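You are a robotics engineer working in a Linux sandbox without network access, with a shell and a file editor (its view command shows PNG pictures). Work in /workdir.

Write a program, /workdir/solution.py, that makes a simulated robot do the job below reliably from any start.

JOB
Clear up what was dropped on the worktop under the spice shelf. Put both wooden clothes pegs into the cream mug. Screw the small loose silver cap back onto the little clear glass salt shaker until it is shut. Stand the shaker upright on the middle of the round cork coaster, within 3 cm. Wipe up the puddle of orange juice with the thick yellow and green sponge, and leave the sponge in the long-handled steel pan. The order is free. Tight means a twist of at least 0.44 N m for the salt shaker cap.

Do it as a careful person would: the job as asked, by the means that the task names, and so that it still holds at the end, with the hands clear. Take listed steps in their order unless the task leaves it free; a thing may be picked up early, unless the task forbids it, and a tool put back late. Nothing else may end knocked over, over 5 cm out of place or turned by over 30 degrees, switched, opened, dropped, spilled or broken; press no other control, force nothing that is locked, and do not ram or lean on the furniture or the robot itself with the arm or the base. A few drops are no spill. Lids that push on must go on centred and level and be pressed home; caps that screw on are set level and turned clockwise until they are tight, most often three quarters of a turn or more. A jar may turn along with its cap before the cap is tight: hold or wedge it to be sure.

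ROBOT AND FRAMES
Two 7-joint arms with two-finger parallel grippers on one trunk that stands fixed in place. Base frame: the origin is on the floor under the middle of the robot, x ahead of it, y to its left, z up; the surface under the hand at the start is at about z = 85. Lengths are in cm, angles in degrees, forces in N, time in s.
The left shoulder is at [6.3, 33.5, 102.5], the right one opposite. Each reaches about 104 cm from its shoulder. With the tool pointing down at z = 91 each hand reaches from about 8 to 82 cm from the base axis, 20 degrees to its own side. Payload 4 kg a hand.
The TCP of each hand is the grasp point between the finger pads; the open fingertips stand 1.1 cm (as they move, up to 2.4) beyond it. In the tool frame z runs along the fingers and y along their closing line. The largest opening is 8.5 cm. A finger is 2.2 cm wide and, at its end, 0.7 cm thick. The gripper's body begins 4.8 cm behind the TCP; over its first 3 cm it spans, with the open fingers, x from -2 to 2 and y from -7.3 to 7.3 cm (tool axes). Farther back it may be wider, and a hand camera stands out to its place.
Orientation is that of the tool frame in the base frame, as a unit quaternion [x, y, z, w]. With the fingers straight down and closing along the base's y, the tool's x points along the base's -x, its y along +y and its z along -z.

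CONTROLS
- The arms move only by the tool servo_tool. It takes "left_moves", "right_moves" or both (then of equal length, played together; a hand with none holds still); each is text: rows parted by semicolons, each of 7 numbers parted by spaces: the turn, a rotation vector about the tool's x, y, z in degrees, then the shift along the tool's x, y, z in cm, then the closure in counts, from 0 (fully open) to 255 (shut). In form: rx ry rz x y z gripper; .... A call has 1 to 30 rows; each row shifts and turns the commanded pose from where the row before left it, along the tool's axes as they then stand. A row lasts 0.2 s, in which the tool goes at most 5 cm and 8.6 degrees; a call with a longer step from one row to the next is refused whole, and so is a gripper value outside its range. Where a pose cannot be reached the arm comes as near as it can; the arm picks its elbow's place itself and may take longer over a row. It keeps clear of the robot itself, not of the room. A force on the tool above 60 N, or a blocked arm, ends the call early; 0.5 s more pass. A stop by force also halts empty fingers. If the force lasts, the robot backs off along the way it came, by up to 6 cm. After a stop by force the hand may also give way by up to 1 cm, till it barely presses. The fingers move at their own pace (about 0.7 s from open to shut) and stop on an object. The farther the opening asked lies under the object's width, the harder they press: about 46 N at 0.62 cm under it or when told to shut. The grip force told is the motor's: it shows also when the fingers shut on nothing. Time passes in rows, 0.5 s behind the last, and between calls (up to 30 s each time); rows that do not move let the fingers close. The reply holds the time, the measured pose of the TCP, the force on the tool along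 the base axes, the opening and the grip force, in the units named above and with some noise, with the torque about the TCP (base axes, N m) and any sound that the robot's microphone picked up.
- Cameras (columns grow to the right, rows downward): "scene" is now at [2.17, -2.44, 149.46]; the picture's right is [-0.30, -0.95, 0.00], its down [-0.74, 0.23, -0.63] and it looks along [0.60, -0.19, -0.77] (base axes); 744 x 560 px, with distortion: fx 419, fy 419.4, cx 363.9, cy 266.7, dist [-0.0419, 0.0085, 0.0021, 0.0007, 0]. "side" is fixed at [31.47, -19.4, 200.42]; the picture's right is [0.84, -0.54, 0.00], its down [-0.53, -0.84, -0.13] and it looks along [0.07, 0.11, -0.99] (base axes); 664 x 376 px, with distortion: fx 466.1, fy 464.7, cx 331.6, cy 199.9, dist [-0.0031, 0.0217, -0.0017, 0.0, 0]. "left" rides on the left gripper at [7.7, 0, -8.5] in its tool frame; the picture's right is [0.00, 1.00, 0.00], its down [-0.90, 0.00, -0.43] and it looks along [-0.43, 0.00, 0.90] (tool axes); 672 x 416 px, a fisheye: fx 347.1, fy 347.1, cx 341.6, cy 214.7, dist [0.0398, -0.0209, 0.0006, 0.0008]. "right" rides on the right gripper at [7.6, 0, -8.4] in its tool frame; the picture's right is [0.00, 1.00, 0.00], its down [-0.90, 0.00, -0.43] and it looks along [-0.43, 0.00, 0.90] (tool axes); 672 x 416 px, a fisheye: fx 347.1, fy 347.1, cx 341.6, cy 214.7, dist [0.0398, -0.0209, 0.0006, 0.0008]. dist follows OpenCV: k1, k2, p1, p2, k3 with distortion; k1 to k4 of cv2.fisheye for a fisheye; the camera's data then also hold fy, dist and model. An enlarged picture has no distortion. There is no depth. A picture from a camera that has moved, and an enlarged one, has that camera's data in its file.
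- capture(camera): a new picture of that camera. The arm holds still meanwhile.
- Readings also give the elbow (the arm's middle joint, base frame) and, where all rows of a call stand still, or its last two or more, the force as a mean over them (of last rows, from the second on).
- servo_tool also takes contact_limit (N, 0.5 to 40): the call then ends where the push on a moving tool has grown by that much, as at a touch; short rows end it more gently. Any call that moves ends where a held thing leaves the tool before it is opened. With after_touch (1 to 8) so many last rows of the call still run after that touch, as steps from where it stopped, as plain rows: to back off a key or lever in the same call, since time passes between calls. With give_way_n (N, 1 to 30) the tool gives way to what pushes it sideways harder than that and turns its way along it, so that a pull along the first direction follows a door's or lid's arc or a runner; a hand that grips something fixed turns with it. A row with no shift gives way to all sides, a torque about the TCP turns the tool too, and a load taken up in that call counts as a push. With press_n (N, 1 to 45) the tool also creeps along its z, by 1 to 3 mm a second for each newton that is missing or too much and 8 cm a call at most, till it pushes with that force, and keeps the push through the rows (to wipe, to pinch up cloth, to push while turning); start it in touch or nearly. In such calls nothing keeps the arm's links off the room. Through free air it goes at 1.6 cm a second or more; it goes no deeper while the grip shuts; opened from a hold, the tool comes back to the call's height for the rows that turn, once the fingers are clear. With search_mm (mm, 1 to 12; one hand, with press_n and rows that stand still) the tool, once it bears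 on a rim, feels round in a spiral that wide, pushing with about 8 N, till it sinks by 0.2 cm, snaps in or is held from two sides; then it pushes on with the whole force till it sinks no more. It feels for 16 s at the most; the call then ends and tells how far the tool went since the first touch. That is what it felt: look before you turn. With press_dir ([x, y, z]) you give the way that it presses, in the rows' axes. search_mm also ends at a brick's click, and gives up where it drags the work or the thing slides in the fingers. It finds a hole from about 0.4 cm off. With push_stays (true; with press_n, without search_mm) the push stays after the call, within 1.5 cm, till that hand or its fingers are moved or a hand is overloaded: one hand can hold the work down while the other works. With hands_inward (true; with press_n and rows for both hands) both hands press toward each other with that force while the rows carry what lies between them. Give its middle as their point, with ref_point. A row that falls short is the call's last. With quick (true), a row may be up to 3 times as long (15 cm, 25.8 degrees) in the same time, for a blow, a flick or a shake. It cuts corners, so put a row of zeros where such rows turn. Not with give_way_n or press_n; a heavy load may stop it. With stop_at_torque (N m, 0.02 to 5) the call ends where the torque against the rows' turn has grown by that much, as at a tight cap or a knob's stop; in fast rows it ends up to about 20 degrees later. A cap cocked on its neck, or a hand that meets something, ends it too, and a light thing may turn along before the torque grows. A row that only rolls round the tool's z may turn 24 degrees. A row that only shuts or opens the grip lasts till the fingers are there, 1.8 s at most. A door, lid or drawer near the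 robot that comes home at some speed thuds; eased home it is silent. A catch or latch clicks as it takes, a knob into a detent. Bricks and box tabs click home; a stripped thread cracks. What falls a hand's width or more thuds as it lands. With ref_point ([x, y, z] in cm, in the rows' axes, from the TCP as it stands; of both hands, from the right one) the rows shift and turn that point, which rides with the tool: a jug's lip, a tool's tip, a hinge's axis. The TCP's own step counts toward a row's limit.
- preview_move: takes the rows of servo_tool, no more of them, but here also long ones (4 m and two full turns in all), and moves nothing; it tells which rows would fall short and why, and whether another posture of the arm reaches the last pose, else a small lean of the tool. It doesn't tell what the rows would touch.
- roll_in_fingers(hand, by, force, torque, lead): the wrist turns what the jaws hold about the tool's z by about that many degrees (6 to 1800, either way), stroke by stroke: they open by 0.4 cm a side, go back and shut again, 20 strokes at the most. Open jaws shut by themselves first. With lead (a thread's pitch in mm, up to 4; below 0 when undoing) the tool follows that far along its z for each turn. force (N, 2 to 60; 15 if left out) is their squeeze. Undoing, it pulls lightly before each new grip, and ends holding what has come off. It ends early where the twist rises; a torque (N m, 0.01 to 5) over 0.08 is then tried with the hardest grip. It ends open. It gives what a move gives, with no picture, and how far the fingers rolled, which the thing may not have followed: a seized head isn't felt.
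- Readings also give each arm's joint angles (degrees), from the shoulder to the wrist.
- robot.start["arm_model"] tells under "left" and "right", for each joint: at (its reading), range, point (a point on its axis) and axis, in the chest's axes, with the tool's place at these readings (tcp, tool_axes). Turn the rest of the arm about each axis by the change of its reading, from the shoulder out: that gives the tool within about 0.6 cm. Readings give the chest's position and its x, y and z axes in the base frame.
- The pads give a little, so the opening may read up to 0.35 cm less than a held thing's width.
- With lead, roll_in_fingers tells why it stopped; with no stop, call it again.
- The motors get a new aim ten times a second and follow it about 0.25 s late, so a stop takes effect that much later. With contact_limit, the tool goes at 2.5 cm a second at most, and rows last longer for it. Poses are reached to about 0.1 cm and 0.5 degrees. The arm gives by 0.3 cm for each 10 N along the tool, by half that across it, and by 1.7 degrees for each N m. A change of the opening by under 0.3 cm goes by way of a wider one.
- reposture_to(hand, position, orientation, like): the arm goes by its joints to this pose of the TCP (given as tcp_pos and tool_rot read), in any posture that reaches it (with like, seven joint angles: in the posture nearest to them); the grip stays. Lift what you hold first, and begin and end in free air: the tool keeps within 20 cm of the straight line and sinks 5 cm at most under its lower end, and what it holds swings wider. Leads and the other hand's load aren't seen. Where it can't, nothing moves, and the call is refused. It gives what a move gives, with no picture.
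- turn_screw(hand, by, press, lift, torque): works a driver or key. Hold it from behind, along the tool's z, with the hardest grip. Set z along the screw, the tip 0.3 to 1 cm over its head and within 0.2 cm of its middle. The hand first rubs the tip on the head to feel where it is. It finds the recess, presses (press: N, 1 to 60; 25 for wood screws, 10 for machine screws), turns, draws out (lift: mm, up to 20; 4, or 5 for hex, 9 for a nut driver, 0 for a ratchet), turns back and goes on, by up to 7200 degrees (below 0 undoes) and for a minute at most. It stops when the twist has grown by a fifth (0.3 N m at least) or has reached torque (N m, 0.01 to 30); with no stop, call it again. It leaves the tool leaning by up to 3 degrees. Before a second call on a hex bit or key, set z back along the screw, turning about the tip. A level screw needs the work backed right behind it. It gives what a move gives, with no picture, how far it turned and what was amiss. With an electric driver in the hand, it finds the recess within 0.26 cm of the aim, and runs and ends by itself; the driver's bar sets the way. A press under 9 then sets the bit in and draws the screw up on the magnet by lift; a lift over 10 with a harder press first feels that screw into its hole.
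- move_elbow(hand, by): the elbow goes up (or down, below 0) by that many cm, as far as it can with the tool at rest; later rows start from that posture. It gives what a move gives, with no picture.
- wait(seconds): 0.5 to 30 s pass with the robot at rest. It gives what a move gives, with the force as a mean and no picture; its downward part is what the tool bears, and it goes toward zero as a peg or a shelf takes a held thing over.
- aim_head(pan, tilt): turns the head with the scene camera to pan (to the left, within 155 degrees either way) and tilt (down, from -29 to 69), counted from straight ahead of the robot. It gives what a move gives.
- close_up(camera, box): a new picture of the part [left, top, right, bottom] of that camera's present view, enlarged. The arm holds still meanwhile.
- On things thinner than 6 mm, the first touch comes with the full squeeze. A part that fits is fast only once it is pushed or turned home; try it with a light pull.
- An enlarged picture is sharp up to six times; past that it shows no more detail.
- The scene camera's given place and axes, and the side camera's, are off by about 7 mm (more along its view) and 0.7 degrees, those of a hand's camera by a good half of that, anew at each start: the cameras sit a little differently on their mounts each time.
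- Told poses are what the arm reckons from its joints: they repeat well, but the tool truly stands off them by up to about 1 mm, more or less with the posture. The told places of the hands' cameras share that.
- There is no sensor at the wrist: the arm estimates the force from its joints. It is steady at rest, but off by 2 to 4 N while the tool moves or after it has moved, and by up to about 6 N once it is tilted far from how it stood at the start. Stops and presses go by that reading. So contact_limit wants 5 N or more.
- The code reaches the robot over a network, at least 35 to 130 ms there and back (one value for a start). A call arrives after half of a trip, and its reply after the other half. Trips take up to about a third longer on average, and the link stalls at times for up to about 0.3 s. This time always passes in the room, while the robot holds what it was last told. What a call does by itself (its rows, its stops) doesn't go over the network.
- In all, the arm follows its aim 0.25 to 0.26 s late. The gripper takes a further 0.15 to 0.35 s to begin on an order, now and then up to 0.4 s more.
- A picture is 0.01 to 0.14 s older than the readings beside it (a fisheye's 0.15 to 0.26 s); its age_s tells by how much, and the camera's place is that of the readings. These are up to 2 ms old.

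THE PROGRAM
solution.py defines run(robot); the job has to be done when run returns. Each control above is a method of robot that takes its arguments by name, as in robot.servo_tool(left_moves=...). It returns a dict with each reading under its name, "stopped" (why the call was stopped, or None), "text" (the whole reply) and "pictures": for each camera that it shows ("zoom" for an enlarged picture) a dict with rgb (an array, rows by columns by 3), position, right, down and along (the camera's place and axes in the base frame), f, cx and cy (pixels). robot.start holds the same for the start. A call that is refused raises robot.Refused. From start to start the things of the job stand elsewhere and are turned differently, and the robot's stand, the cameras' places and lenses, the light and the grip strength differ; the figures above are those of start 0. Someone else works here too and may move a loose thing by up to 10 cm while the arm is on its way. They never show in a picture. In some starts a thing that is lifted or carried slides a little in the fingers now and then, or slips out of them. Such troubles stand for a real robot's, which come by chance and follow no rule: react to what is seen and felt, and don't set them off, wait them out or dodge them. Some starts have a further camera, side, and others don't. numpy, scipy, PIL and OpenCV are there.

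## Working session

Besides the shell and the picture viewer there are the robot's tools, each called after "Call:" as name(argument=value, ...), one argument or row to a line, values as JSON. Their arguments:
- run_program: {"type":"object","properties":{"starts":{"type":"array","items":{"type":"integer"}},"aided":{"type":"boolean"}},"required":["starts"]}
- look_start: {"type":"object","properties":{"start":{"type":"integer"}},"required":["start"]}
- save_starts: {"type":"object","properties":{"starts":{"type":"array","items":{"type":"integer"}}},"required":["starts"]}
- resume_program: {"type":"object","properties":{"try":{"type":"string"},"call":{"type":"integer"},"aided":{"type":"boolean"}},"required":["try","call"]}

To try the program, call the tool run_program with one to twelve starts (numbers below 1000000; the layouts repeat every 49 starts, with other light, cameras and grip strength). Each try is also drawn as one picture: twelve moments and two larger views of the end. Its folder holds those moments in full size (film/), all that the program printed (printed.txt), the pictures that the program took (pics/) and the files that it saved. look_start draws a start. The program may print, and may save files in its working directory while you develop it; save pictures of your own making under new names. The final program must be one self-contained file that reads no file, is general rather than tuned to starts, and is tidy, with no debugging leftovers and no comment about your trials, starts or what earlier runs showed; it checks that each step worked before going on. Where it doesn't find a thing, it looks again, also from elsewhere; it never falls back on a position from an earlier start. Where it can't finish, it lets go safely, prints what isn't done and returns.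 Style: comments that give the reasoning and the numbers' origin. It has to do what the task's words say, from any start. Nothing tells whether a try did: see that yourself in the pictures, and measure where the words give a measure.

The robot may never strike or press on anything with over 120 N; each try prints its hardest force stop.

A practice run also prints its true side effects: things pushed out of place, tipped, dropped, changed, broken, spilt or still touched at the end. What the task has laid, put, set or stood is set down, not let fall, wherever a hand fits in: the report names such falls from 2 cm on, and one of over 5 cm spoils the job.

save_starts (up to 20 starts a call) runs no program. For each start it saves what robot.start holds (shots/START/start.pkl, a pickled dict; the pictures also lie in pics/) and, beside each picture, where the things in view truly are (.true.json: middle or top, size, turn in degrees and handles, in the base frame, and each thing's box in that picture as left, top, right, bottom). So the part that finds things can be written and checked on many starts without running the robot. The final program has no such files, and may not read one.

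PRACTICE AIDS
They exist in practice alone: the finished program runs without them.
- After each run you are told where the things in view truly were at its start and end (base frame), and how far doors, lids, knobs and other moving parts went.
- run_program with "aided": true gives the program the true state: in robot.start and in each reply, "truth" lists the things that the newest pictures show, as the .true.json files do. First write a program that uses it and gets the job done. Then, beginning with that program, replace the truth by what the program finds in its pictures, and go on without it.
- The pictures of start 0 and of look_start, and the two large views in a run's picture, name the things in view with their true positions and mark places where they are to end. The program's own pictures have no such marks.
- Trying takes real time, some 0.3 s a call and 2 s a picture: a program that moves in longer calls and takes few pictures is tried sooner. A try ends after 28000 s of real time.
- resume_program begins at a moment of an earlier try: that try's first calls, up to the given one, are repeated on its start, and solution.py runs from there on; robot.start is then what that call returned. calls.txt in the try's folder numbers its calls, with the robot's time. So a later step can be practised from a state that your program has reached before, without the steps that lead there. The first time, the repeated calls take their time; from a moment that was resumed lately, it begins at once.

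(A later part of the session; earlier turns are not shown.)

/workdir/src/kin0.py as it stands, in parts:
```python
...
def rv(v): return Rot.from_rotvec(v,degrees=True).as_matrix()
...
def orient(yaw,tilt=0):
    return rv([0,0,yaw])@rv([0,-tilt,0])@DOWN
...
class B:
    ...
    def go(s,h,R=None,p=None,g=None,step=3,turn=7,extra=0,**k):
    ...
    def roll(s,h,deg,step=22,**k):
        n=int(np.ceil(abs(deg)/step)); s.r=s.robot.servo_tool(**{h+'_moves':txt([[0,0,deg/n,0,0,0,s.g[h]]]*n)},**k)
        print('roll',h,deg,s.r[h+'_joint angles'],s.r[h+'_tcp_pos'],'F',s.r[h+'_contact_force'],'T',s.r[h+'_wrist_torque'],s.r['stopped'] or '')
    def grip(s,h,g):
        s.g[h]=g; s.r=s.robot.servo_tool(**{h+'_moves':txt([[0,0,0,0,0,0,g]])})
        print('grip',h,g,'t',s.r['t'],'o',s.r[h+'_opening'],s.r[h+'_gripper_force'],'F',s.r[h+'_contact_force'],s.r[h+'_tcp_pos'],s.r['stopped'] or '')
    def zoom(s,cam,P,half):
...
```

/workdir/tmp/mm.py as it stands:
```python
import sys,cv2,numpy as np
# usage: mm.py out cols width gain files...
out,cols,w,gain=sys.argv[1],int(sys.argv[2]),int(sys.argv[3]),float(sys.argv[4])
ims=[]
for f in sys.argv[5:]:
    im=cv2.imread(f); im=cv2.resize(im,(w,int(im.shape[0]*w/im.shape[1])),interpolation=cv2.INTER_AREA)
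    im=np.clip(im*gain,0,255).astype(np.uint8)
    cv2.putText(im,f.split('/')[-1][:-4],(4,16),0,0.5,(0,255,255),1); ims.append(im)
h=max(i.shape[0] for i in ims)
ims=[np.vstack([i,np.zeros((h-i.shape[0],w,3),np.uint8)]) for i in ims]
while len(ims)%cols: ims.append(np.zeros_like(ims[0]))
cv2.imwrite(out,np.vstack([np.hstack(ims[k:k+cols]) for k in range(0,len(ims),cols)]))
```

```bash
cd /workdir; cat src/kin0.py > solution.py; cat >> solution.py <<'E'
WATCH=['peg','sponge','mug']
def pegpose(c,yaw,th):
    u=np.array([np.cos(np.radians(yaw)),np.sin(np.radians(yaw)),0]); n=np.array([-u[1],u[0],0])
    c=np.r_[c,85.15]+0.3*n; R=orient(yaw+180,-th)
    corner=c-u*2.8
    return R,corner-R@[-1.1,0,2.45]
def run(robot):
    b=B(robot)
    b.go('right',orient(-14),[35,-21,110])
    b.roll('left',-230)
    R,P=pegpose([51.1,7.4],57,45)
    b.go('left',R,P+[0,0,8],g=140)
    b.zoom('left',[51,7,86],7)
    b.go('left',R,P,step=1.5)
    b.grip('left',215); b.zoom('left',[51,7,86],6); b.grip('left',255)
    b.go('left',R,P+[0,0,12])
    b.zoom('left',P+[0,0,12]+R@[2,0,3],6)
    b.go('left',orient(237),[42,12,108])
    b.roll('left',217)
    R=orient(20,45); M=np.array([60.5,18.2,0])
    tipc=lambda z: M+[0,0,z]+rv([0,0,20])@[1.0,0,0]-R@[-1.1,0,2.45]
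    b.go('left',R,tipc(103))
    b.zoom('left',[60.5,18.2,95],8)
    b.go('left',R,tipc(93.3),step=0.5,contact_limit=6)
    b.zoom('scene',[60.5,18.2,95],12)
    b.grip('left',170)
    b.go('left',R,tipc(103))
    b.zoom('scene',[60.5,18.2,92],8)
    b.go('left',orient(103),[27,10,105],g=140)
    b.go('left',orient(103),[26.3,8.9,87.6],step=2)
    b.grip('left',255)
    b.go('left',orient(103),[26.3,8.9,100])
    b.go('left',orient(20,30),[59.5,17.8,99])
    b.grip('left',170)
    b.zoom('scene',[60.5,18.2,92],8)
    b.go('left',orient(20,0),[36,30,110],g=0)
    # sponge
    b.go('right',orient(-14),[34.9,-21.1,88.6],step=2)
    for g in (75,85,95): b.grip('right',g)
    b.go('right',None,[34.9,-21.1,98])
    b.zoom('right',[34.9,-21.1,96],9)
    b.go('right',orient(0),[54,-1,97])
    b.go('right',orient(0),[54,-1,90])
    b.go('right',orient(0),[54,-1,87],step=0.3,contact_limit=5)
    b.go('right',orient(0),b.r['right_tcp_pos']+np.array([12,0,0]),step=1,press_n=6)
    b.go('right',orient(0),b.r['right_tcp_pos']+np.array([0,0,1.5]))
    b.go('right',orient(0),[50,-1,91])
    b.go('right',orient(0),[42,-16,100])
    b.zoom('scene',[63,-1,85],12)
    b.zoom('right',[42,-16,98],9)
E
```

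```text
(no output)
```

Call:
run_program(
  starts=[0],
  aided=true,
)

```text
start 0: the program ran to its end; ended at 68 s after 52 calls; force stops 0; side effects: sponge is still touched; picture: runs/009_start0/film.png
truly, at the start (base frame, cm): clothes peg middle [26.7, 8.4, 85.5], turned 103.0 degrees; mug middle [62.2, 18.9, 89.7], turned 23.0 degrees; clothes peg middle [51.1, 7.4, 85.5], turned 57.0 degrees; salt shaker middle [32.4, -10.4, 88.9], turned 42.0 degrees; coaster top [37.1, -45.6, 85.6], turned -62.0 degrees; sponge middle [34.9, -21.1, 86.6]; milk pan middle [60.8, -30.9, 89.9], turned -73.0 degrees; salt shaker cap middle [39.0, 6.3, 85.7], turned -90.0 degrees; scouring pad middle [37.0, 19.3, 85.5], turned -2.0 degrees; clothes peg leg middle [25.9, 9.0, 85.5], turned to -0.0 degrees (shut 0.0, open 11.0); clothes peg leg middle [50.9, 8.3, 85.5], turned to -0.0 degrees (shut 0.0, open 11.0); coaster middle [37.1, -45.6, 85.3], turned -62.0 degrees; spice jar middle [69.7, -25.0, 137.2], turned -50.0 degrees; spice jar middle [68.7, -16.0, 137.2], turned -90.0 degrees; tea tin middle [71.7, -39.0, 139.6], turned -82.0 degrees; lid middle [77.5, -17.7, 105.1], turned -90.0 degrees
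truly, at the end (base frame, cm): clothes peg middle [60.2, 17.6, 85.5], turned 9.0 degrees; mug middle [62.6, 27.5, 89.7], turned 27.0 degrees; clothes peg middle [51.1, 7.4, 85.5], turned 57.0 degrees; salt shaker middle [32.4, -10.4, 88.9], turned 42.0 degrees; coaster top [37.1, -45.6, 85.6], turned -62.0 degrees; sponge middle [42.2, -16.0, 97.6]; milk pan middle [60.8, -30.9, 89.9], turned -73.0 degrees; salt shaker cap middle [39.0, 6.3, 85.7], turned -90.0 degrees; scouring pad middle [37.0, 19.3, 85.5], turned -2.0 degrees; sink unit cupboard drawer middle [47.4, -19.2, 72.8], slid to 0.0 (shut 0.0, open 47.5); clothes peg leg middle [50.9, 8.3, 85.5], turned to -0.0 degrees (shut 0.0, open 11.0); coaster middle [37.1, -45.6, 85.3], turned -62.0 degrees; lid middle [77.5, -17.7, 105.1], turned -90.0 degrees; long life milk carton middle [77.5, -17.7, 95.1], turned -90.0 degrees; clothes peg leg middle [60.8, 18.4, 85.5], turned to -0.0 degrees (shut 0.0, open 11.0); lid middle [77.5, 15.0, 111.7], turned -90.0 degrees
truly, parts that move: clothes peg leg turns from 0 (shut) to 11 (open) degrees: -0 at the start, -0 to -0 on the way, -0 at the end; clothes peg leg turns from 0 (shut) to 11 (open) degrees: -0 at the start, -0 to -0 on the way, -0 at the end; sink unit cupboard drawer slides from 0 (shut) to 475 (open) mm: 0 at the start, 0 to 0 on the way, 0 at the end; clothes peg leg turns from 0 (shut) to 11 (open) degrees: -0 at the start, -0 to -0 on the way, -0 at the end; clothes peg leg turns from 0 (shut) to 11 (open) degrees: -0 at the start, -0 to -0 on the way, -0 at the end; clothes peg leg turns from 0 (shut) to 11 (open) degrees: -0 at the start, -0 to -0 on the way, -0 at the end; clothes peg leg turns from 0 (shut) to 11 (open) degrees: -0 at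 the start, -0 to -0 on the way, -0 at the end
12 t 63.6 real 6.7 at [65.79 -0.86 88.3 ] err [-0.26  0.08 -0.36] [0.5 0.1 0.2] q [16.6, 66.6, -48.9, 35.5, 43.4, 88.2, 137.6] F [-4.5, -0.4, 6.6] T [-0.12, -0.33, 0.01] o 5.36 5.1  
go right 1 t 64.4 real 2.2 at [66.   -0.98 89.43] err [ 0.21 -0.12 -0.37] [-0.2 -0.2 -0.3] q [17.5, 66.2, -48.4, 33.4, 43.5, 90.1, 137.9] F [-0.1, -0.8, -2.0] T [-0.01, -0.02, 0.0] o 5.32 2.9  
go right 6 t 66.1 real 3.6 at [49.95 -1.05 91.03] err [-0.05 -0.05  0.03] [-0.1 -0.3  0.1] q [9.7, 48.9, -53.3, 76.4, 39.4, 73.5, 115.9] F [-1.3, -2.4, -1.3] T [0.4, -0.26, -0.08] o 5.32 3.0  
go right 7 t 68.1 real 3.8 at [ 42.08 -16.   100.06] err [0.08 0.   0.06] [0.3 0.2 0.1] q [-19.7, 28.6, -66.5, 96.2, 26.9, 73.2, 127.9] F [-2.0, -2.9, -0.5] T [0.43, -0.38, 0.04] o 5.32 3.0  
     {'name': 'clothes peg', 'centre': [60.2, 17.6, 85.5], 'yaw': 9.0, 'tilt': 0, 'foot_top_z': [85.0, 86.0]}
     {'name': 'mug', 'centre': [62.6, 27.5, 89.7], 'yaw': 27.0, 'tilt': 0, 'foot_top_z': [85.0, 94.5], 'handles': [[67.4, 29.9, 90.5]]}
     {'name': 'clothes peg', 'centre': [51.1, 7.4, 85.5], 'yaw': 57.0, 'tilt': 0, 'foot_top_z': [85.0, 86.0]}
     {'name': 'sponge', 'centre': [42.2, -16.0, 97.6], 'corners': [[46.7, -19.0, 96.4], [46.6, -12.8, 96.4], [37.8, -12.9, 96.4], [37.9, -19.1, 96.4]], 'top_z': 99.3}
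     {'name': 'clothes peg leg', 'centre': [50.9, 8.3, 85.5], 'moves': 'turns', 'axis': [0.0, 0.0, 1.0], 'pivot': [51.1, 7.7, 85.5], 'now': -0.0, 'shut_open': [0.0, 11.0]}
     {'name': 'clothes peg leg', 'centre': [60.8, 18.4, 85.5], 'moves': 'turns', 'axis': [0.0, 0.0, 1.0], 'pivot': [60.5, 17.9, 85.5], 'now': -0.0, 'shut_open': [0.0, 11.0]}
     {'name': 'clothes peg', 'centre': [60.2, 17.6, 85.5], 'yaw': 9.0, 'tilt': 0, 'foot_top_z': [85.0, 86.0]}
     {'name': 'mug', 'centre': [62.6, 27.5, 89.7], 'yaw': 27.0, 'tilt': 0, 'foot_top_z': [85.0, 94.5], 'handles': [[67.4, 29.9, 90.5]]}
     {'name': 'clothes peg', 'centre': [51.1, 7.4, 85.5], 'yaw': 57.0, 'tilt': 0, 'foot_top_z': [85.0, 86.0]}
     {'name': 'sponge', 'centre': [42.2, -16.0, 97.6], 'corners': [[46.7, -19.0, 96.4], [46.6, -12.8, 96.4], [37.8, -12.9, 96.4], [37.9, -19.1, 96.4]], 'top_z': 99.3}
     {'name': 'clothes peg leg', 'centre': [50.9, 8.3, 85.5], 'moves': 'turns', 'axis': [0.0, 0.0, 1.0], 'pivot': [51.1, 7.7, 85.5], 'now': -0.0, 'shut_open': [0.0, 11.0]}
     {'name': 'clothes peg leg', 'centre': [60.8, 18.4, 85.5], 'moves': 'turns', 'axis': [0.0, 0.0, 1.0], 'pivot': [60.5, 17.9, 85.5], 'now': -0.0, 'shut_open': [0.0, 11.0]}
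```

```bash
cd /workdir; D=$(ls -d runs/* | tail -1); grep -v "peg leg\|'mug'" $D/printed.txt | sed 's/ q \[[^]]*\]//; s/real [0-9.]* //' | cut -c1-230 | uniq | head -70; python3 tmp/mm.py tmp/a.png 4 490 1.5 $D/pics/*_zoom.png
```

```text
go right 6 t 1.8 at [ 34.97 -21.02 109.96] err [-0.03 -0.02 -0.04] [-0.1 -0.2  0.1] F [-2.0, -3.0, 1.2] T [0.26, -0.42, 0.1] o 8.53 0.1  
roll left -230 [74.6, 11.4, 47.3, 79.7, -8.6, 92.2, -78.3] [36.48, 9.05, 113.98] F [-0.3, -0.7, -1.2] T [0.15, 0.09, -0.05] 
go left 8 t 8.2 at [46.67  5.28 98.75] err [-2.13  0.87  3.09] [-5.9  4.5 -1. ] F [1.2, -0.8, 0.2] T [0.03, 0.31, 0.11] o 3.84 0.1  
     {'name': 'clothes peg', 'centre': [26.7, 8.4, 85.5], 'yaw': 103.0, 'tilt': 0, 'foot_top_z': [85.0, 86.0]}
     {'name': 'clothes peg', 'centre': [51.1, 7.4, 85.5], 'yaw': 57.0, 'tilt': 0, 'foot_top_z': [85.0, 86.0]}
     {'name': 'sponge', 'centre': [34.9, -21.1, 86.6], 'corners': [[40.0, -19.3, 85.3], [31.3, -17.1, 86.7], [29.8, -22.9, 85.3], [38.5, -25.1, 85.3]], 'top_z': 88.2}
go left 8 t 12.7 at [46.88  5.2  97.36] err [-1.92  0.79  9.7 ] [-5.1  4.2 -1.1] F [1.8, -0.4, 0.9] T [-0.02, 0.4, 0.23] o 3.84 0.1  
grip left 215 t 13.9 o 1.36 0.0 F [2.1, -0.1, 1.0] [46.88, 5.21, 97.35] 
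     {'name': 'clothes peg', 'centre': [26.7, 8.4, 85.5], 'yaw': 103.0, 'tilt': 0, 'foot_top_z': [85.0, 86.0]}
     {'name': 'clothes peg', 'centre': [51.1, 7.4, 85.5], 'yaw': 57.0, 'tilt': 0, 'foot_top_z': [85.0, 86.0]}
     {'name': 'sponge', 'centre': [34.9, -21.1, 86.6], 'corners': [[40.0, -19.3, 85.3], [31.3, -17.1, 86.7], [29.8, -22.9, 85.3], [38.5, -25.1, 85.3]], 'top_z': 88.2}
grip left 255 t 15.1 o 0.0 36.6 F [1.6, 0.0, 1.0] [46.88, 5.21, 97.35] 
go left 2 t 15.9 at [46.88  5.21 97.35] err [-1.92  0.8  -2.31] [-5.1  4.2 -1.1] F [1.7, 0.2, 1.4] T [-0.11, 0.44, 0.19] o 0.0 36.2  
     {'name': 'clothes peg', 'centre': [26.7, 8.4, 85.5], 'yaw': 103.0, 'tilt': 0, 'foot_top_z': [85.0, 86.0]}
     {'name': 'clothes peg', 'centre': [51.1, 7.4, 85.5], 'yaw': 57.0, 'tilt': 0, 'foot_top_z': [85.0, 86.0]}
     {'name': 'sponge', 'centre': [34.9, -21.1, 86.6], 'corners': [[40.0, -19.3, 85.3], [31.3, -17.1, 86.7], [29.8, -22.9, 85.3], [38.5, -25.1, 85.3]], 'top_z': 88.2}
go left 6 t 17.8 at [ 41.97  12.03 108.05] err [-0.03  0.03  0.05] [-0.3 -0.2  0.1] F [0.6, 0.1, -0.8] T [-0.01, 0.09, 0.07] o 0.0 37.2  
roll left 217 [-8.4, 60.2, -117.4, 82.1, 60.5, 117.3, 71.9] [42.01, 12.0, 107.98] F [0.2, 0.9, -0.6] T [0.1, 0.1, -0.04] 
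go left 7 t 23.6 at [ 59.02  17.87 104.02] err [-0.06  0.19  0.07] [0.4 0.  0.5] F [2.2, -0.6, 1.6] T [-0.08, 0.48, 0.1] o 0.0 36.6  
     {'name': 'clothes peg', 'centre': [26.7, 8.4, 85.5], 'yaw': 103.0, 'tilt': 0, 'foot_top_z': [85.0, 86.0]}
     {'name': 'clothes peg', 'centre': [51.1, 7.4, 85.5], 'yaw': 57.0, 'tilt': 0, 'foot_top_z': [85.0, 86.0]}
     {'name': 'sponge', 'centre': [34.9, -21.1, 86.6], 'corners': [[40.0, -19.3, 85.3], [31.3, -17.1, 86.7], [29.8, -22.9, 85.3], [38.5, -25.1, 85.3]], 'top_z': 88.2}
go left 20 t 28.3 at [59.02 17.51 94.28] err [-0.06 -0.17  0.03] [ 0.  -0.   0.1] F [1.5, -0.9, 1.2] T [-0.04, 0.28, 0.13] o 0.0 36.5  
     {'name': 'clothes peg', 'centre': [26.7, 8.4, 85.5], 'yaw': 103.0, 'tilt': 0, 'foot_top_z': [85.0, 86.0]}
     {'name': 'clothes peg', 'centre': [51.1, 7.4, 85.5], 'yaw': 57.0, 'tilt': 0, 'foot_top_z': [85.0, 86.0]}
     {'name': 'sponge', 'centre': [34.9, -21.1, 86.6], 'corners': [[40.0, -19.3, 85.3], [31.3, -17.1, 86.7], [29.8, -22.9, 85.3], [38.5, -25.1, 85.3]], 'top_z': 88.2}
grip left 170 t 29.6 o 2.8 0.1 F [2.2, -0.1, 1.6] [59.02, 17.53, 94.28] 
go left 4 t 31.1 at [ 59.03  17.81 103.92] err [-0.05  0.13 -0.03] [-0.2 -0.  -0.3] F [1.8, -1.8, 0.9] T [-0.02, 0.28, 0.08] o 2.8 0.1  
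     {'name': 'clothes peg', 'centre': [26.7, 8.4, 85.5], 'yaw': 103.0, 'tilt': 0, 'foot_top_z': [85.0, 86.0]}
     {'name': 'clothes peg', 'centre': [51.1, 7.4, 85.5], 'yaw': 57.0, 'tilt': 0, 'foot_top_z': [85.0, 86.0]}
     {'name': 'sponge', 'centre': [34.9, -21.1, 86.6], 'corners': [[40.0, -19.3, 85.3], [31.3, -17.1, 86.7], [29.8, -22.9, 85.3], [38.5, -25.1, 85.3]], 'top_z': 88.2}
go left 14 t 34.5 at [ 27.04   9.94 105.07] err [ 0.04 -0.06  0.07] [-0.2 -0.   0.1] F [1.3, 0.5, -1.1] T [0.01, 0.27, 0.03] o 3.88 0.1  
go left 9 t 36.9 at [26.15  8.96 87.58] err [-0.15  0.06 -0.02] [ 0.1  0.3 -0.1] F [1.1, 1.0, 0.1] T [-0.02, 0.38, 0.05] o 3.88 0.1  
grip left 255 t 38.2 o 1.32 45.7 F [-0.1, 0.0, 0.6] [26.17, 8.92, 87.62] 
go left 5 t 39.8 at [ 26.28   8.95 100.  ] err [-0.02  0.05  0.  ] [-0.1 -0.1 -0. ] F [0.0, -1.4, -0.9] T [0.41, 0.25, 0.11] o 1.32 46.0  
go left 13 t 42.9 at [59.55 17.85 99.01] err [0.05 0.05 0.01] [0.2 0.  0.3] F [0.1, -0.4, 0.6] T [-0.03, 0.15, -0.06] o 1.32 46.1  
grip left 170 t 44.1 o 2.84 0.1 F [0.7, -0.8, 0.6] [59.5, 17.86, 99.02] 
     {'name': 'clothes peg', 'centre': [60.2, 17.6, 85.5], 'yaw': 9.0, 'tilt': 0, 'foot_top_z': [85.0, 86.0]}
     {'name': 'clothes peg', 'centre': [51.1, 7.4, 85.5], 'yaw': 57.0, 'tilt': 0, 'foot_top_z': [85.0, 86.0]}
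     {'name': 'sponge', 'centre': [34.9, -21.1, 86.6], 'corners': [[40.0, -19.3, 85.3], [31.3, -17.1, 86.7], [29.8, -22.9, 85.3], [38.5, -25.1, 85.3]], 'top_z': 88.2}
go left 10 t 46.9 at [ 35.97  29.93 110.02] err [-0.03 -0.07  0.02] [-0.2 -0.   0. ] F [1.3, -0.1, -0.9] T [0.07, 0.32, -0.05] o 8.53 0.1  
go right 11 t 49.7 at [ 34.84 -21.06  88.63] err [-0.06  0.04  0.03] [0.  0.1 0.2] F [0.4, 0.6, 0.3] T [-0.29, 0.0, -0.03] o 8.53 0.1  
grip right 75 t 50.8 o 6.08 1.3 F [-0.6, 0.1, 1.3] [34.78, -21.08, 88.66] 
grip right 85 t 52.0 o 5.56 3.7 F [-0.5, -0.2, 2.6] [34.78, -21.07, 88.74] 
grip right 95 t 53.1 o 5.32 3.8 F [-0.7, -0.7, 2.9] [34.78, -21.06, 88.71] 
go right 4 t 54.5 at [ 34.89 -21.13  97.85] err [-0.01 -0.03 -0.15] [-0.  -0.1  0. ] F [0.6, -3.9, -0.4] T [0.62, -0.03, 0.06] o 5.32 3.5  
     {'name': 'clothes peg', 'centre': [60.2, 17.6, 85.5], 'yaw': 9.0, 'tilt': 0, 'foot_top_z': [85.0, 86.0]}
     {'name': 'clothes peg', 'centre': [51.1, 7.4, 85.5], 'yaw': 57.0, 'tilt': 0, 'foot_top_z': [85.0, 86.0]}
     {'name': 'sponge', 'centre': [35.0, -21.1, 95.5], 'corners': [[40.0, -19.2, 94.2], [31.5, -17.1, 94.2], [30.0, -23.1, 94.2], [38.6, -25.2, 94.2]], 'top_z': 97.1}
go right 10 t 57.3 at [54.01 -0.98 96.9 ] err [ 0.01  0.02 -0.1 ] [-0.1  0.2  0.1] F [0.0, -0.7, 0.1] T [0.07, -0.2, -0.09] o 5.32 3.0  
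go right 3 t 58.5 at [54.08 -1.   90.03] err [0.08 0.   0.03] [-0.1  0.1  0. ] F [0.8, -1.1, 1.1] T [0.08, 0.06, -0.08] o 5.32 3.0  
go right 11 t 60.7 at [54.05 -0.94 88.66] err [0.05 0.06 1.66] [-0.1  0.   0.1] F [-0.6, -3.1, 3.3] T [0.52, -0.08, -0.05] o 5.32 4.2 stopped in row 8 (right hand): the force on the tool changed by as much as was asked; the comman
go right 12 t 63.6 at [65.79 -0.86 88.3 ] err [-0.26  0.08 -0.36] [0.5 0.1 0.2] F [-4.5, -0.4, 6.6] T [-0.12, -0.33, 0.01] o 5.36 5.1  
go right 1 t 64.4 at [66.   -0.98 89.43] err [ 0.21 -0.12 -0.37] [-0.2 -0.2 -0.3] F [-0.1, -0.8, -2.0] T [-0.01, -0.02, 0.0] o 5.32 2.9  
go right 6 t 66.1 at [49.95 -1.05 91.03] err [-0.05 -0.05  0.03] [-0.1 -0.3  0.1] F [-1.3, -2.4, -1.3] T [0.4, -0.26, -0.08] o 5.32 3.0  
go right 7 t 68.1 at [ 42.08 -16.   100.06] err [0.08 0.   0.06] [0.3 0.2 0.1] F [-2.0, -2.9, -0.5] T [0.43, -0.38, 0.04] o 5.32 3.0  
     {'name': 'clothes peg', 'centre': [60.2, 17.6, 85.5], 'yaw': 9.0, 'tilt': 0, 'foot_top_z': [85.0, 86.0]}
     {'name': 'clothes peg', 'centre': [51.1, 7.4, 85.5], 'yaw': 57.0, 'tilt': 0, 'foot_top_z': [85.0, 86.0]}
     {'name': 'sponge', 'centre': [42.2, -16.0, 97.6], 'corners': [[46.7, -19.0, 96.4], [46.6, -12.8, 96.4], [37.8, -12.9, 96.4], [37.9, -19.1, 96.4]], 'top_z': 99.3}
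     {'name': 'clothes peg', 'centre': [60.2, 17.6, 85.5], 'yaw': 9.0, 'tilt': 0, 'foot_top_z': [85.0, 86.0]}
     {'name': 'clothes peg', 'centre': [51.1, 7.4, 85.5], 'yaw': 57.0, 'tilt': 0, 'foot_top_z': [85.0, 86.0]}
     {'name': 'sponge', 'centre': [42.2, -16.0, 97.6], 'corners': [[46.7, -19.0, 96.4], [46.6, -12.8, 96.4], [37.8, -12.9, 96.4], [37.9, -19.1, 96.4]], 'top_z': 99.3}
```

View /workdir/tmp/a.png

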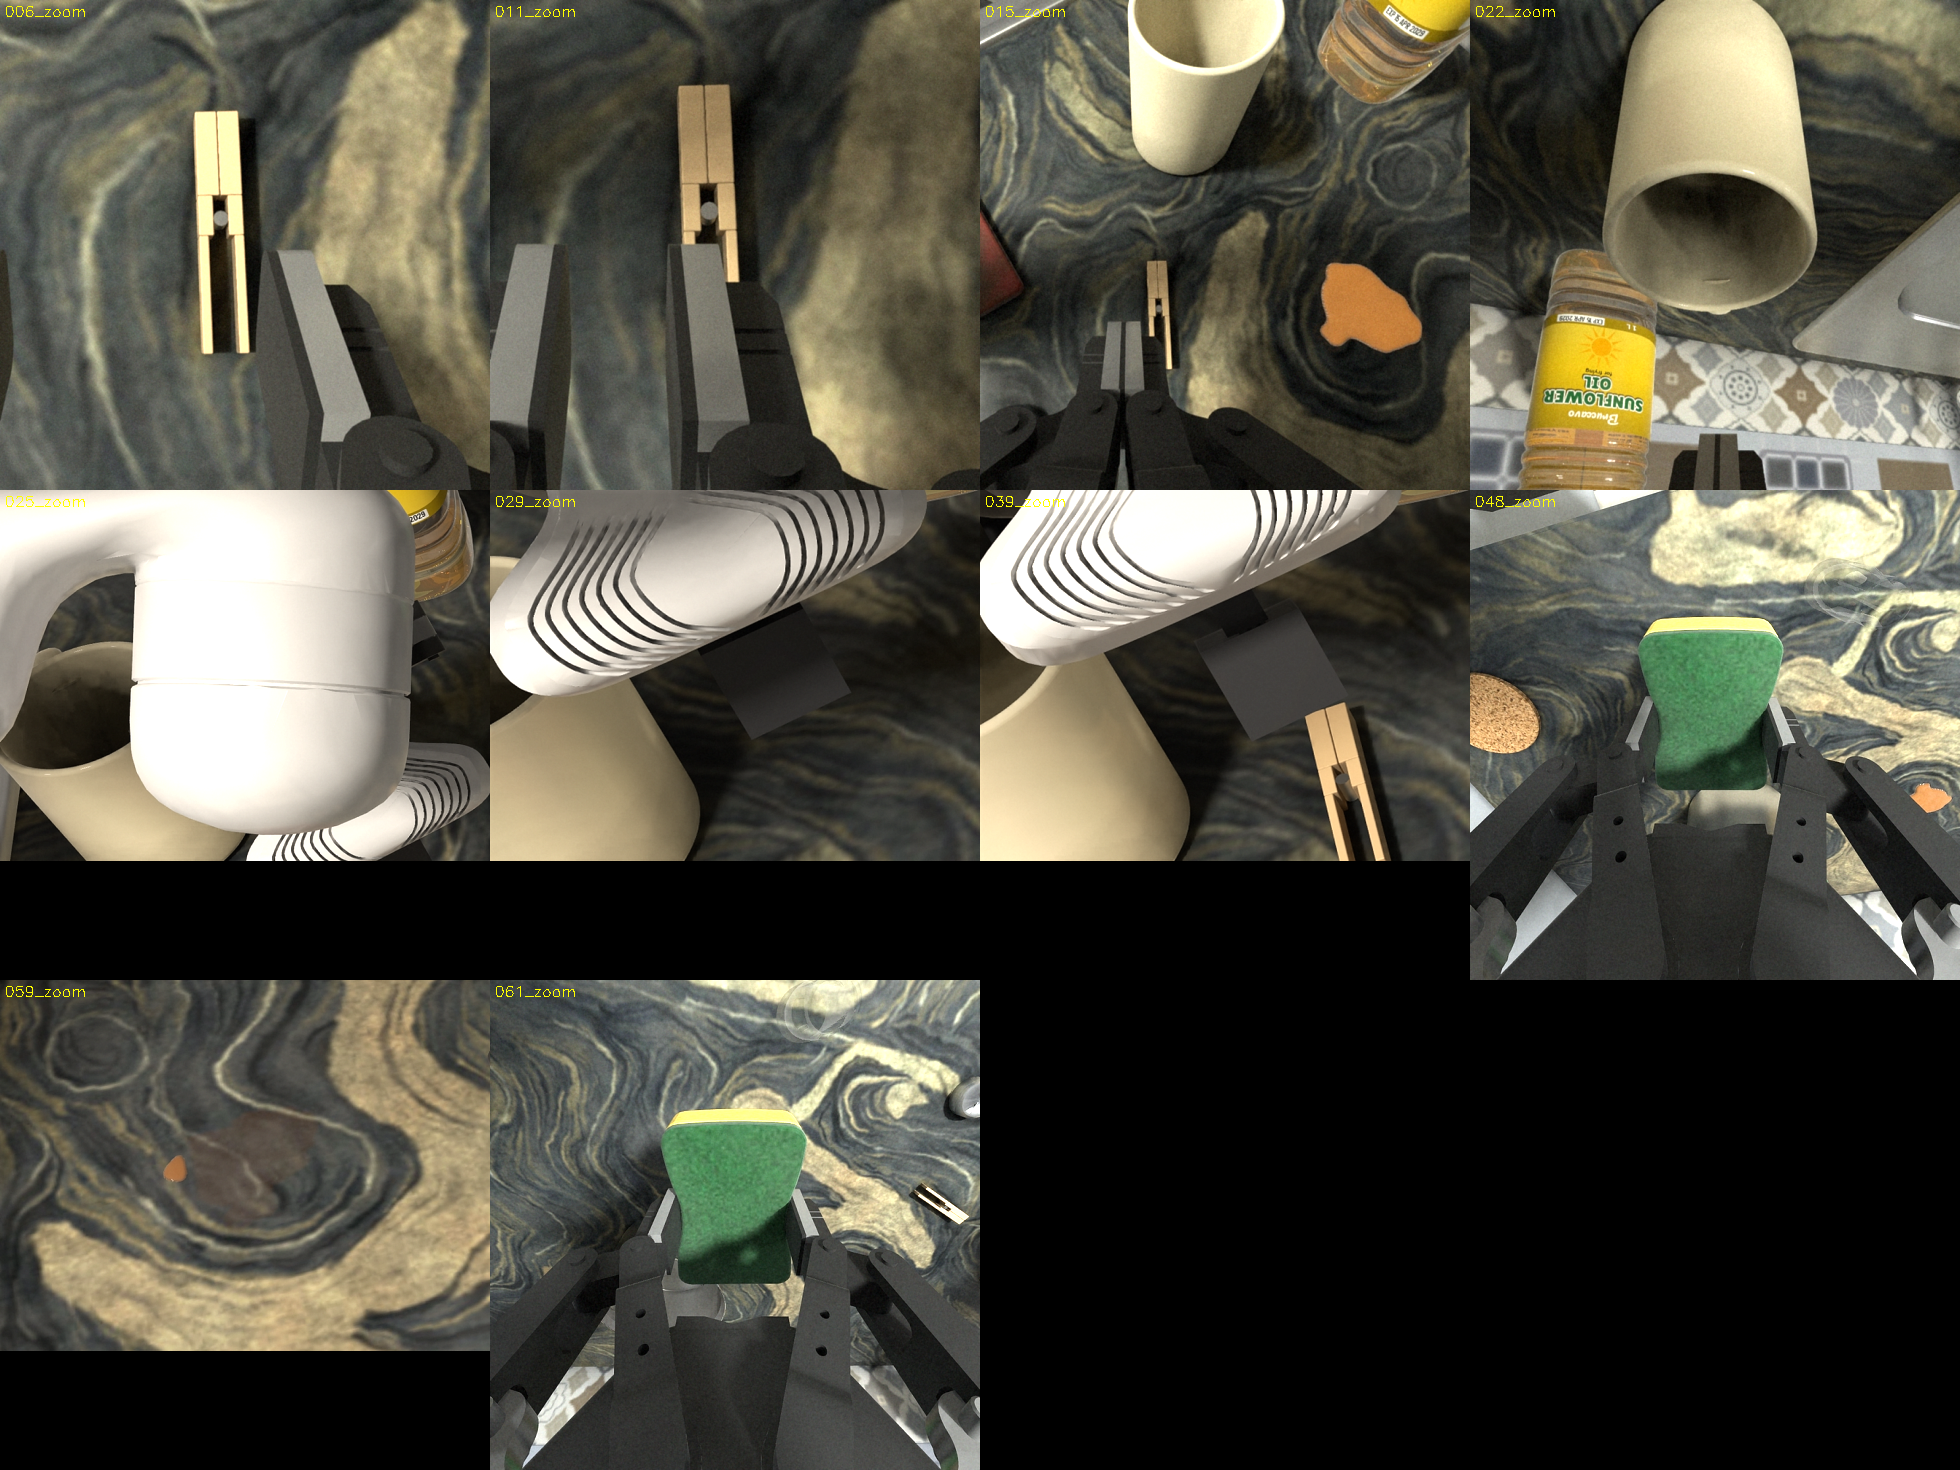

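```bash
cd /workdir; cat src/kin0.py > solution.py; cat >> solution.py <<'E'
WATCH=[]
def pegpose(c,yaw,th):
    u=np.array([np.cos(np.radians(yaw)),np.sin(np.radians(yaw)),0]); n=np.array([-u[1],u[0],0])
    c=np.r_[c,85.15]+0.3*n; R=orient(yaw+180,-th)
    corner=c-u*2.8
    return R,corner-R@[-1.1,0,2.45]
def T(b,n,cam='side'):
    r=b.robot.capture(camera=cam); o=[t for t in r['truth'] if t['name']==n]
    print('   ',[{k:v for k,v in t.items() if k in('centre','yaw','tilt','foot_top_z','top_z')} for t in o]); return o
def run(robot):
    b=B(robot)
    b.go('left',orient(0),[32,38,110])
    b.go('right',orient(-123),[40,-10,108],turn=8)
    R,P=pegpose([51.1,7.4],57,45)
    b.go('right',R,P+[0,0,8],g=140)
    b.go('right',R,P,step=1.5)
    b.grip('right',215); b.zoom('right',[51,7,86],6); b.grip('right',255)
    b.go('right',R,P+[0,0,12])
    b.zoom('right',P+[0,0,12]+R@[2,0,3],6)
    b.go('right',orient(-100),[42,0,108],turn=8)
    b.go('right',orient(25),[42,0,108],turn=8)
    R=orient(25,45); M=np.array([60.5,18.2,0])
    tipc=lambda z: M+[0,0,z]+rv([0,0,25])@[1.0,0,0]-R@[-1.1,0,2.45]
    b.go('right',R,tipc(104))
    for z in (102,100,98,96):
        b.go('right',R,tipc(z),step=0.5,contact_limit=6)
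        m=T(b,'mug','right')[0]
        M2=np.array(m['centre'])*[1,1,0]-1.9*np.array([np.cos(np.radians(m['yaw'])),np.sin(np.radians(m['yaw'])),0])
        if np.linalg.norm(M2-M)>1:
            b.go('right',R,tipc(103)); M=M2; b.go('right',R,tipc(103))
    b.go('right',R,tipc(93.3),step=0.5,contact_limit=6)
    b.zoom('right',M+[0,0,93],7); T(b,'clothes peg','right')
    b.grip('right',180)
    b.go('right',R,tipc(103))
    b.zoom('right',M+[0,0,92],7); T(b,'clothes peg','right')
    b.go('right',orient(-14),[38,-18,106],g=0)
    b.go('left',orient(103),[27,10,105],g=140)
    b.go('left',orient(103),[26.3,8.9,87.6],step=2)
    b.grip('left',255)
    b.go('left',orient(103),[26.3,8.9,100])
    b.go('left',orient(103,0),[45,20,104])
    b.go('left',orient(20,30),M+[-1,-.4,99])
    b.grip('left',170)
    b.go('left',orient(20,30),M+[-1,-.4,104])
    b.zoom('left',M+[0,0,92],7); T(b,'clothes peg','left')
    b.go('left',orient(20,0),[36,30,110],g=0)
    b.go('right',orient(-14),[34.9,-21.1,98],step=2)
    b.go('right',orient(-14),[34.9,-21.1,88.6],step=2)
    for g in (95,115,135): b.grip('right',g)
    b.go('right',None,[34.9,-21.1,98])
    b.zoom('right',[34.9,-21.1,96],9); T(b,'sponge','right')
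    b.go('right',orient(0,10),[45,-21,101])
    b.go('right',orient(0,20),[57.5,-23.6,100])
    b.zoom('right',[58.9,-23.6,92],12); T(b,'milk pan','right')
    b.go('right',orient(0,0),[58.9,-23.6,94])
    b.go('right',orient(0,0),[58.9,-23.6,87],step=0.3,contact_limit=5); T(b,'sponge','right')
    b.grip('right',60);T(b,'sponge','right')
    b.go('right',orient(0,0),[58.9,-23.6,95])
    b.go('right',orient(0,20),[55,-23.6,102])
    b.zoom('right',[58.9,-23.6,90],12)
E
```

```text
(no output)
```

Call:
run_program(
  starts=[0],
  aided=true,
)

```text
start 0: the program ran to its end; ended at 77 s after 67 calls; force stops 0; side effects: sponge is still touched; sponge was laid on the spill, not wiped over it; picture: runs/010_start0/film.png
truly, at the start (base frame, cm): clothes peg middle [26.7, 8.4, 85.5], turned 103.0 degrees; mug middle [62.2, 18.9, 89.7], turned 23.0 degrees; clothes peg middle [51.1, 7.4, 85.5], turned 57.0 degrees; salt shaker middle [32.4, -10.4, 88.9], turned 42.0 degrees; coaster top [37.1, -45.6, 85.6], turned -62.0 degrees; sponge middle [34.9, -21.1, 86.6]; milk pan middle [60.8, -30.9, 89.9], turned -73.0 degrees; salt shaker cap middle [39.0, 6.3, 85.7], turned -90.0 degrees; scouring pad middle [37.0, 19.3, 85.5], turned -2.0 degrees; clothes peg leg middle [25.9, 9.0, 85.5], turned to -0.0 degrees (shut 0.0, open 11.0); clothes peg leg middle [50.9, 8.3, 85.5], turned to -0.0 degrees (shut 0.0, open 11.0); coaster middle [37.1, -45.6, 85.3], turned -62.0 degrees; spice jar middle [69.7, -25.0, 137.2], turned -50.0 degrees; spice jar middle [68.7, -16.0, 137.2], turned -90.0 degrees; tea tin middle [71.7, -39.0, 139.6], turned -82.0 degrees; lid middle [77.5, -17.7, 105.1], turned -90.0 degrees
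truly, at the end (base frame, cm): clothes peg middle [61.1, 17.8, 89.2], turned -24.0 degrees; mug middle [62.1, 18.8, 89.7], turned 23.0 degrees; clothes peg middle [62.2, 19.0, 89.3], turned -142.0 degrees; salt shaker middle [32.4, -10.4, 88.9], turned 42.0 degrees; coaster top [37.1, -45.6, 85.6], turned -62.0 degrees; sponge middle [55.8, -23.6, 99.1]; milk pan middle [60.8, -30.9, 89.9], turned -73.0 degrees; lid middle [77.5, -17.7, 105.1], turned -90.0 degrees; long life milk carton middle [77.5, -17.7, 95.1], turned -90.0 degrees; scouring pad middle [37.0, 19.3, 85.5], turned -2.0 degrees; sink unit cupboard drawer middle [47.4, -19.2, 72.8], slid to 0.0 (shut 0.0, open 47.5); coaster middle [37.1, -45.6, 85.3], turned -62.0 degrees; salt shaker cap middle [39.0, 6.3, 85.7], turned -90.0 degrees; clothes peg leg middle [61.9, 18.0, 89.6], turned to -0.0 degrees (shut 0.0, open 11.0); clothes peg leg middle [62.4, 18.4, 88.6], turned to -0.0 degrees (shut 0.0, open 11.0); spice jar middle [69.7, -25.0, 137.2], turned -50.0 degrees
truly, parts that move: clothes peg leg turns from 0 (shut) to 11 (open) degrees: -0 at the start, -0 to -0 on the way, -0 at the end; clothes peg leg turns from 0 (shut) to 11 (open) degrees: -0 at the start, -0 to -0 on the way, -0 at the end; clothes peg leg turns from 0 (shut) to 11 (open) degrees: -0 at the start, -0 to -0 on the way, -0 at the end; sink unit cupboard drawer slides from 0 (shut) to 475 (open) mm: 0 at the start, 0 to 0 on the way, 0 at the end; clothes peg leg turns from 0 (shut) to 11 (open) degrees: -0 at the start, -0 to -0 on the way, -0 at the end; clothes peg leg turns from 0 (shut) to 11 (open) degrees: 11 at the start, 11 to 11 on the way, 11 at the end; clothes peg leg turns from 0 (shut) to 11 (open) degrees: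 11 at the start, 11 to 11 on the way, 11 at the end; clothes peg leg turns from 0 (shut) to 11 (open) degrees: 11 at the start, 11 to 11 on the way, 11 at the end
right 5 t 58.1 real 1.2 at [ 34.84 -21.17  97.98] err [-0.06 -0.07 -0.02] [ 0.1 -0.1 -0.1] q [-38.9, 18.6, -76.0, 112.8, 20.2, 63.8, 120.4] F [1.7, -2.0, 0.4] T [0.14, 0.15, -0.08] o 8.53 0.0  
go right 5 t 59.7 real 1.4 at [ 34.98 -21.07  88.58] err [ 0.08  0.03 -0.02] [ 0.1 -0.  -0.1] q [-24.5, 27.5, -62.2, 122.8, 33.0, 48.4, 107.9] F [0.0, -1.8, -0.5] T [0.37, -0.02, -0.01] o 8.53 0.0  
grip right 95 t 61.0 o 5.4 3.8 F [-0.5, -2.3, 2.5] [34.99, -21.06, 88.68] 
grip right 115 t 62.5 o 4.56 6.3 F [-0.5, -1.8, 4.2] [35.01, -21.03, 88.74] 
grip right 135 t 63.6 o 3.92 7.7 F [-0.4, -2.0, 6.0] [34.98, -21.02, 88.87] 
go right 4 t 65.0 real 3.2 at [ 34.85 -21.17  97.71] err [-0.05 -0.07 -0.29] [ 0.4  0.2 -0. ] q [-37.6, 18.8, -74.8, 112.9, 20.4, 63.7, 120.1] F [-1.4, -2.4, -1.4] T [0.33, -0.34, 0.06] o 3.88 5.6  
    [{'centre': [34.8, -21.2, 94.9], 'top_z': 96.8}]
go right 4 t 66.5 real 3.1 at [ 45.08 -21.06 101.02] err [ 0.08 -0.06  0.02] [-0.   0.2  0.1] q [-33.3, 24.4, -72.8, 102.1, 32.2, 65.4, 131.2] F [-1.4, -1.4, -0.9] T [-0.02, -0.43, 0.04] o 3.88 5.7  
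go right 5 t 68.1 real 3.8 at [ 57.5  -23.51 100.11] err [0.   0.09 0.11] [ 0.2 -0.   0.3] q [-28.0, 32.1, -63.7, 94.7, 45.3, 57.9, 132.1] F [-3.4, -2.8, -1.5] T [0.34, -0.61, 0.21] o 3.88 5.7  
    [{'centre': [60.8, -30.9, 89.9], 'yaw': -73.0, 'tilt': 0, 'foot_top_z': [85.0, 94.8]}]
go right 3 t 69.4 real 2.8 at [ 58.9  -23.63  94.05] err [ 0.   -0.03  0.05] [-0.1 -0.3 -0.1] q [-18.1, 47.9, -58.3, 75.1, 40.5, 78.0, 140.8] F [-0.8, -0.8, 0.4] T [-0.03, -0.08, 0.16] o 3.88 6.2  
go right 24 t 73.6 real 10.8 at [ 58.97 -23.62  89.64] err [ 0.07 -0.02  2.64] [-0.1 -0.1 -0.1] q [-18.3, 51.3, -57.6, 78.6, 43.5, 73.3, 138.4] F [-1.1, -3.1, 2.0] T [0.38, -0.16, -0.07] o 3.92 6.4 stopped in row 18 (right hand): the force on the tool changed by as much as was asked; the commanded pose now lies on the row's line, as far along as the tool got 
    [{'centre': [58.9, -23.7, 87.2], 'top_z': 88.8}]
grip right 60 t 74.8 o 6.52 0.1 F [-1.1, -2.3, -0.5] [58.95, -23.64, 89.54] 
    [{'centre': [58.9, -23.6, 87.1], 'top_z': 88.7}]
go right 2 t 75.8 real 2.9 at [ 58.87 -23.62  95.01] err [-0.03 -0.02  0.01] [-0.1 -0.1 -0.1] q [-18.3, 47.8, -59.3, 74.0, 40.5, 79.7, 141.0] F [0.2, -2.4, -0.4] T [0.21, -0.16, -0.06] o 6.52 0.0  
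go right 3 t 77.0 real 4.0 at [ 54.95 -23.68 102.  ] err [-0.05 -0.08  0.  ] [-0.2 -0.   0.1] q [-31.3, 28.1, -66.7, 96.7, 42.2, 59.0, 132.9] F [-0.8, -0.8, -2.1] T [-0.04, -0.19, 0.12] o 6.52 0.1
```

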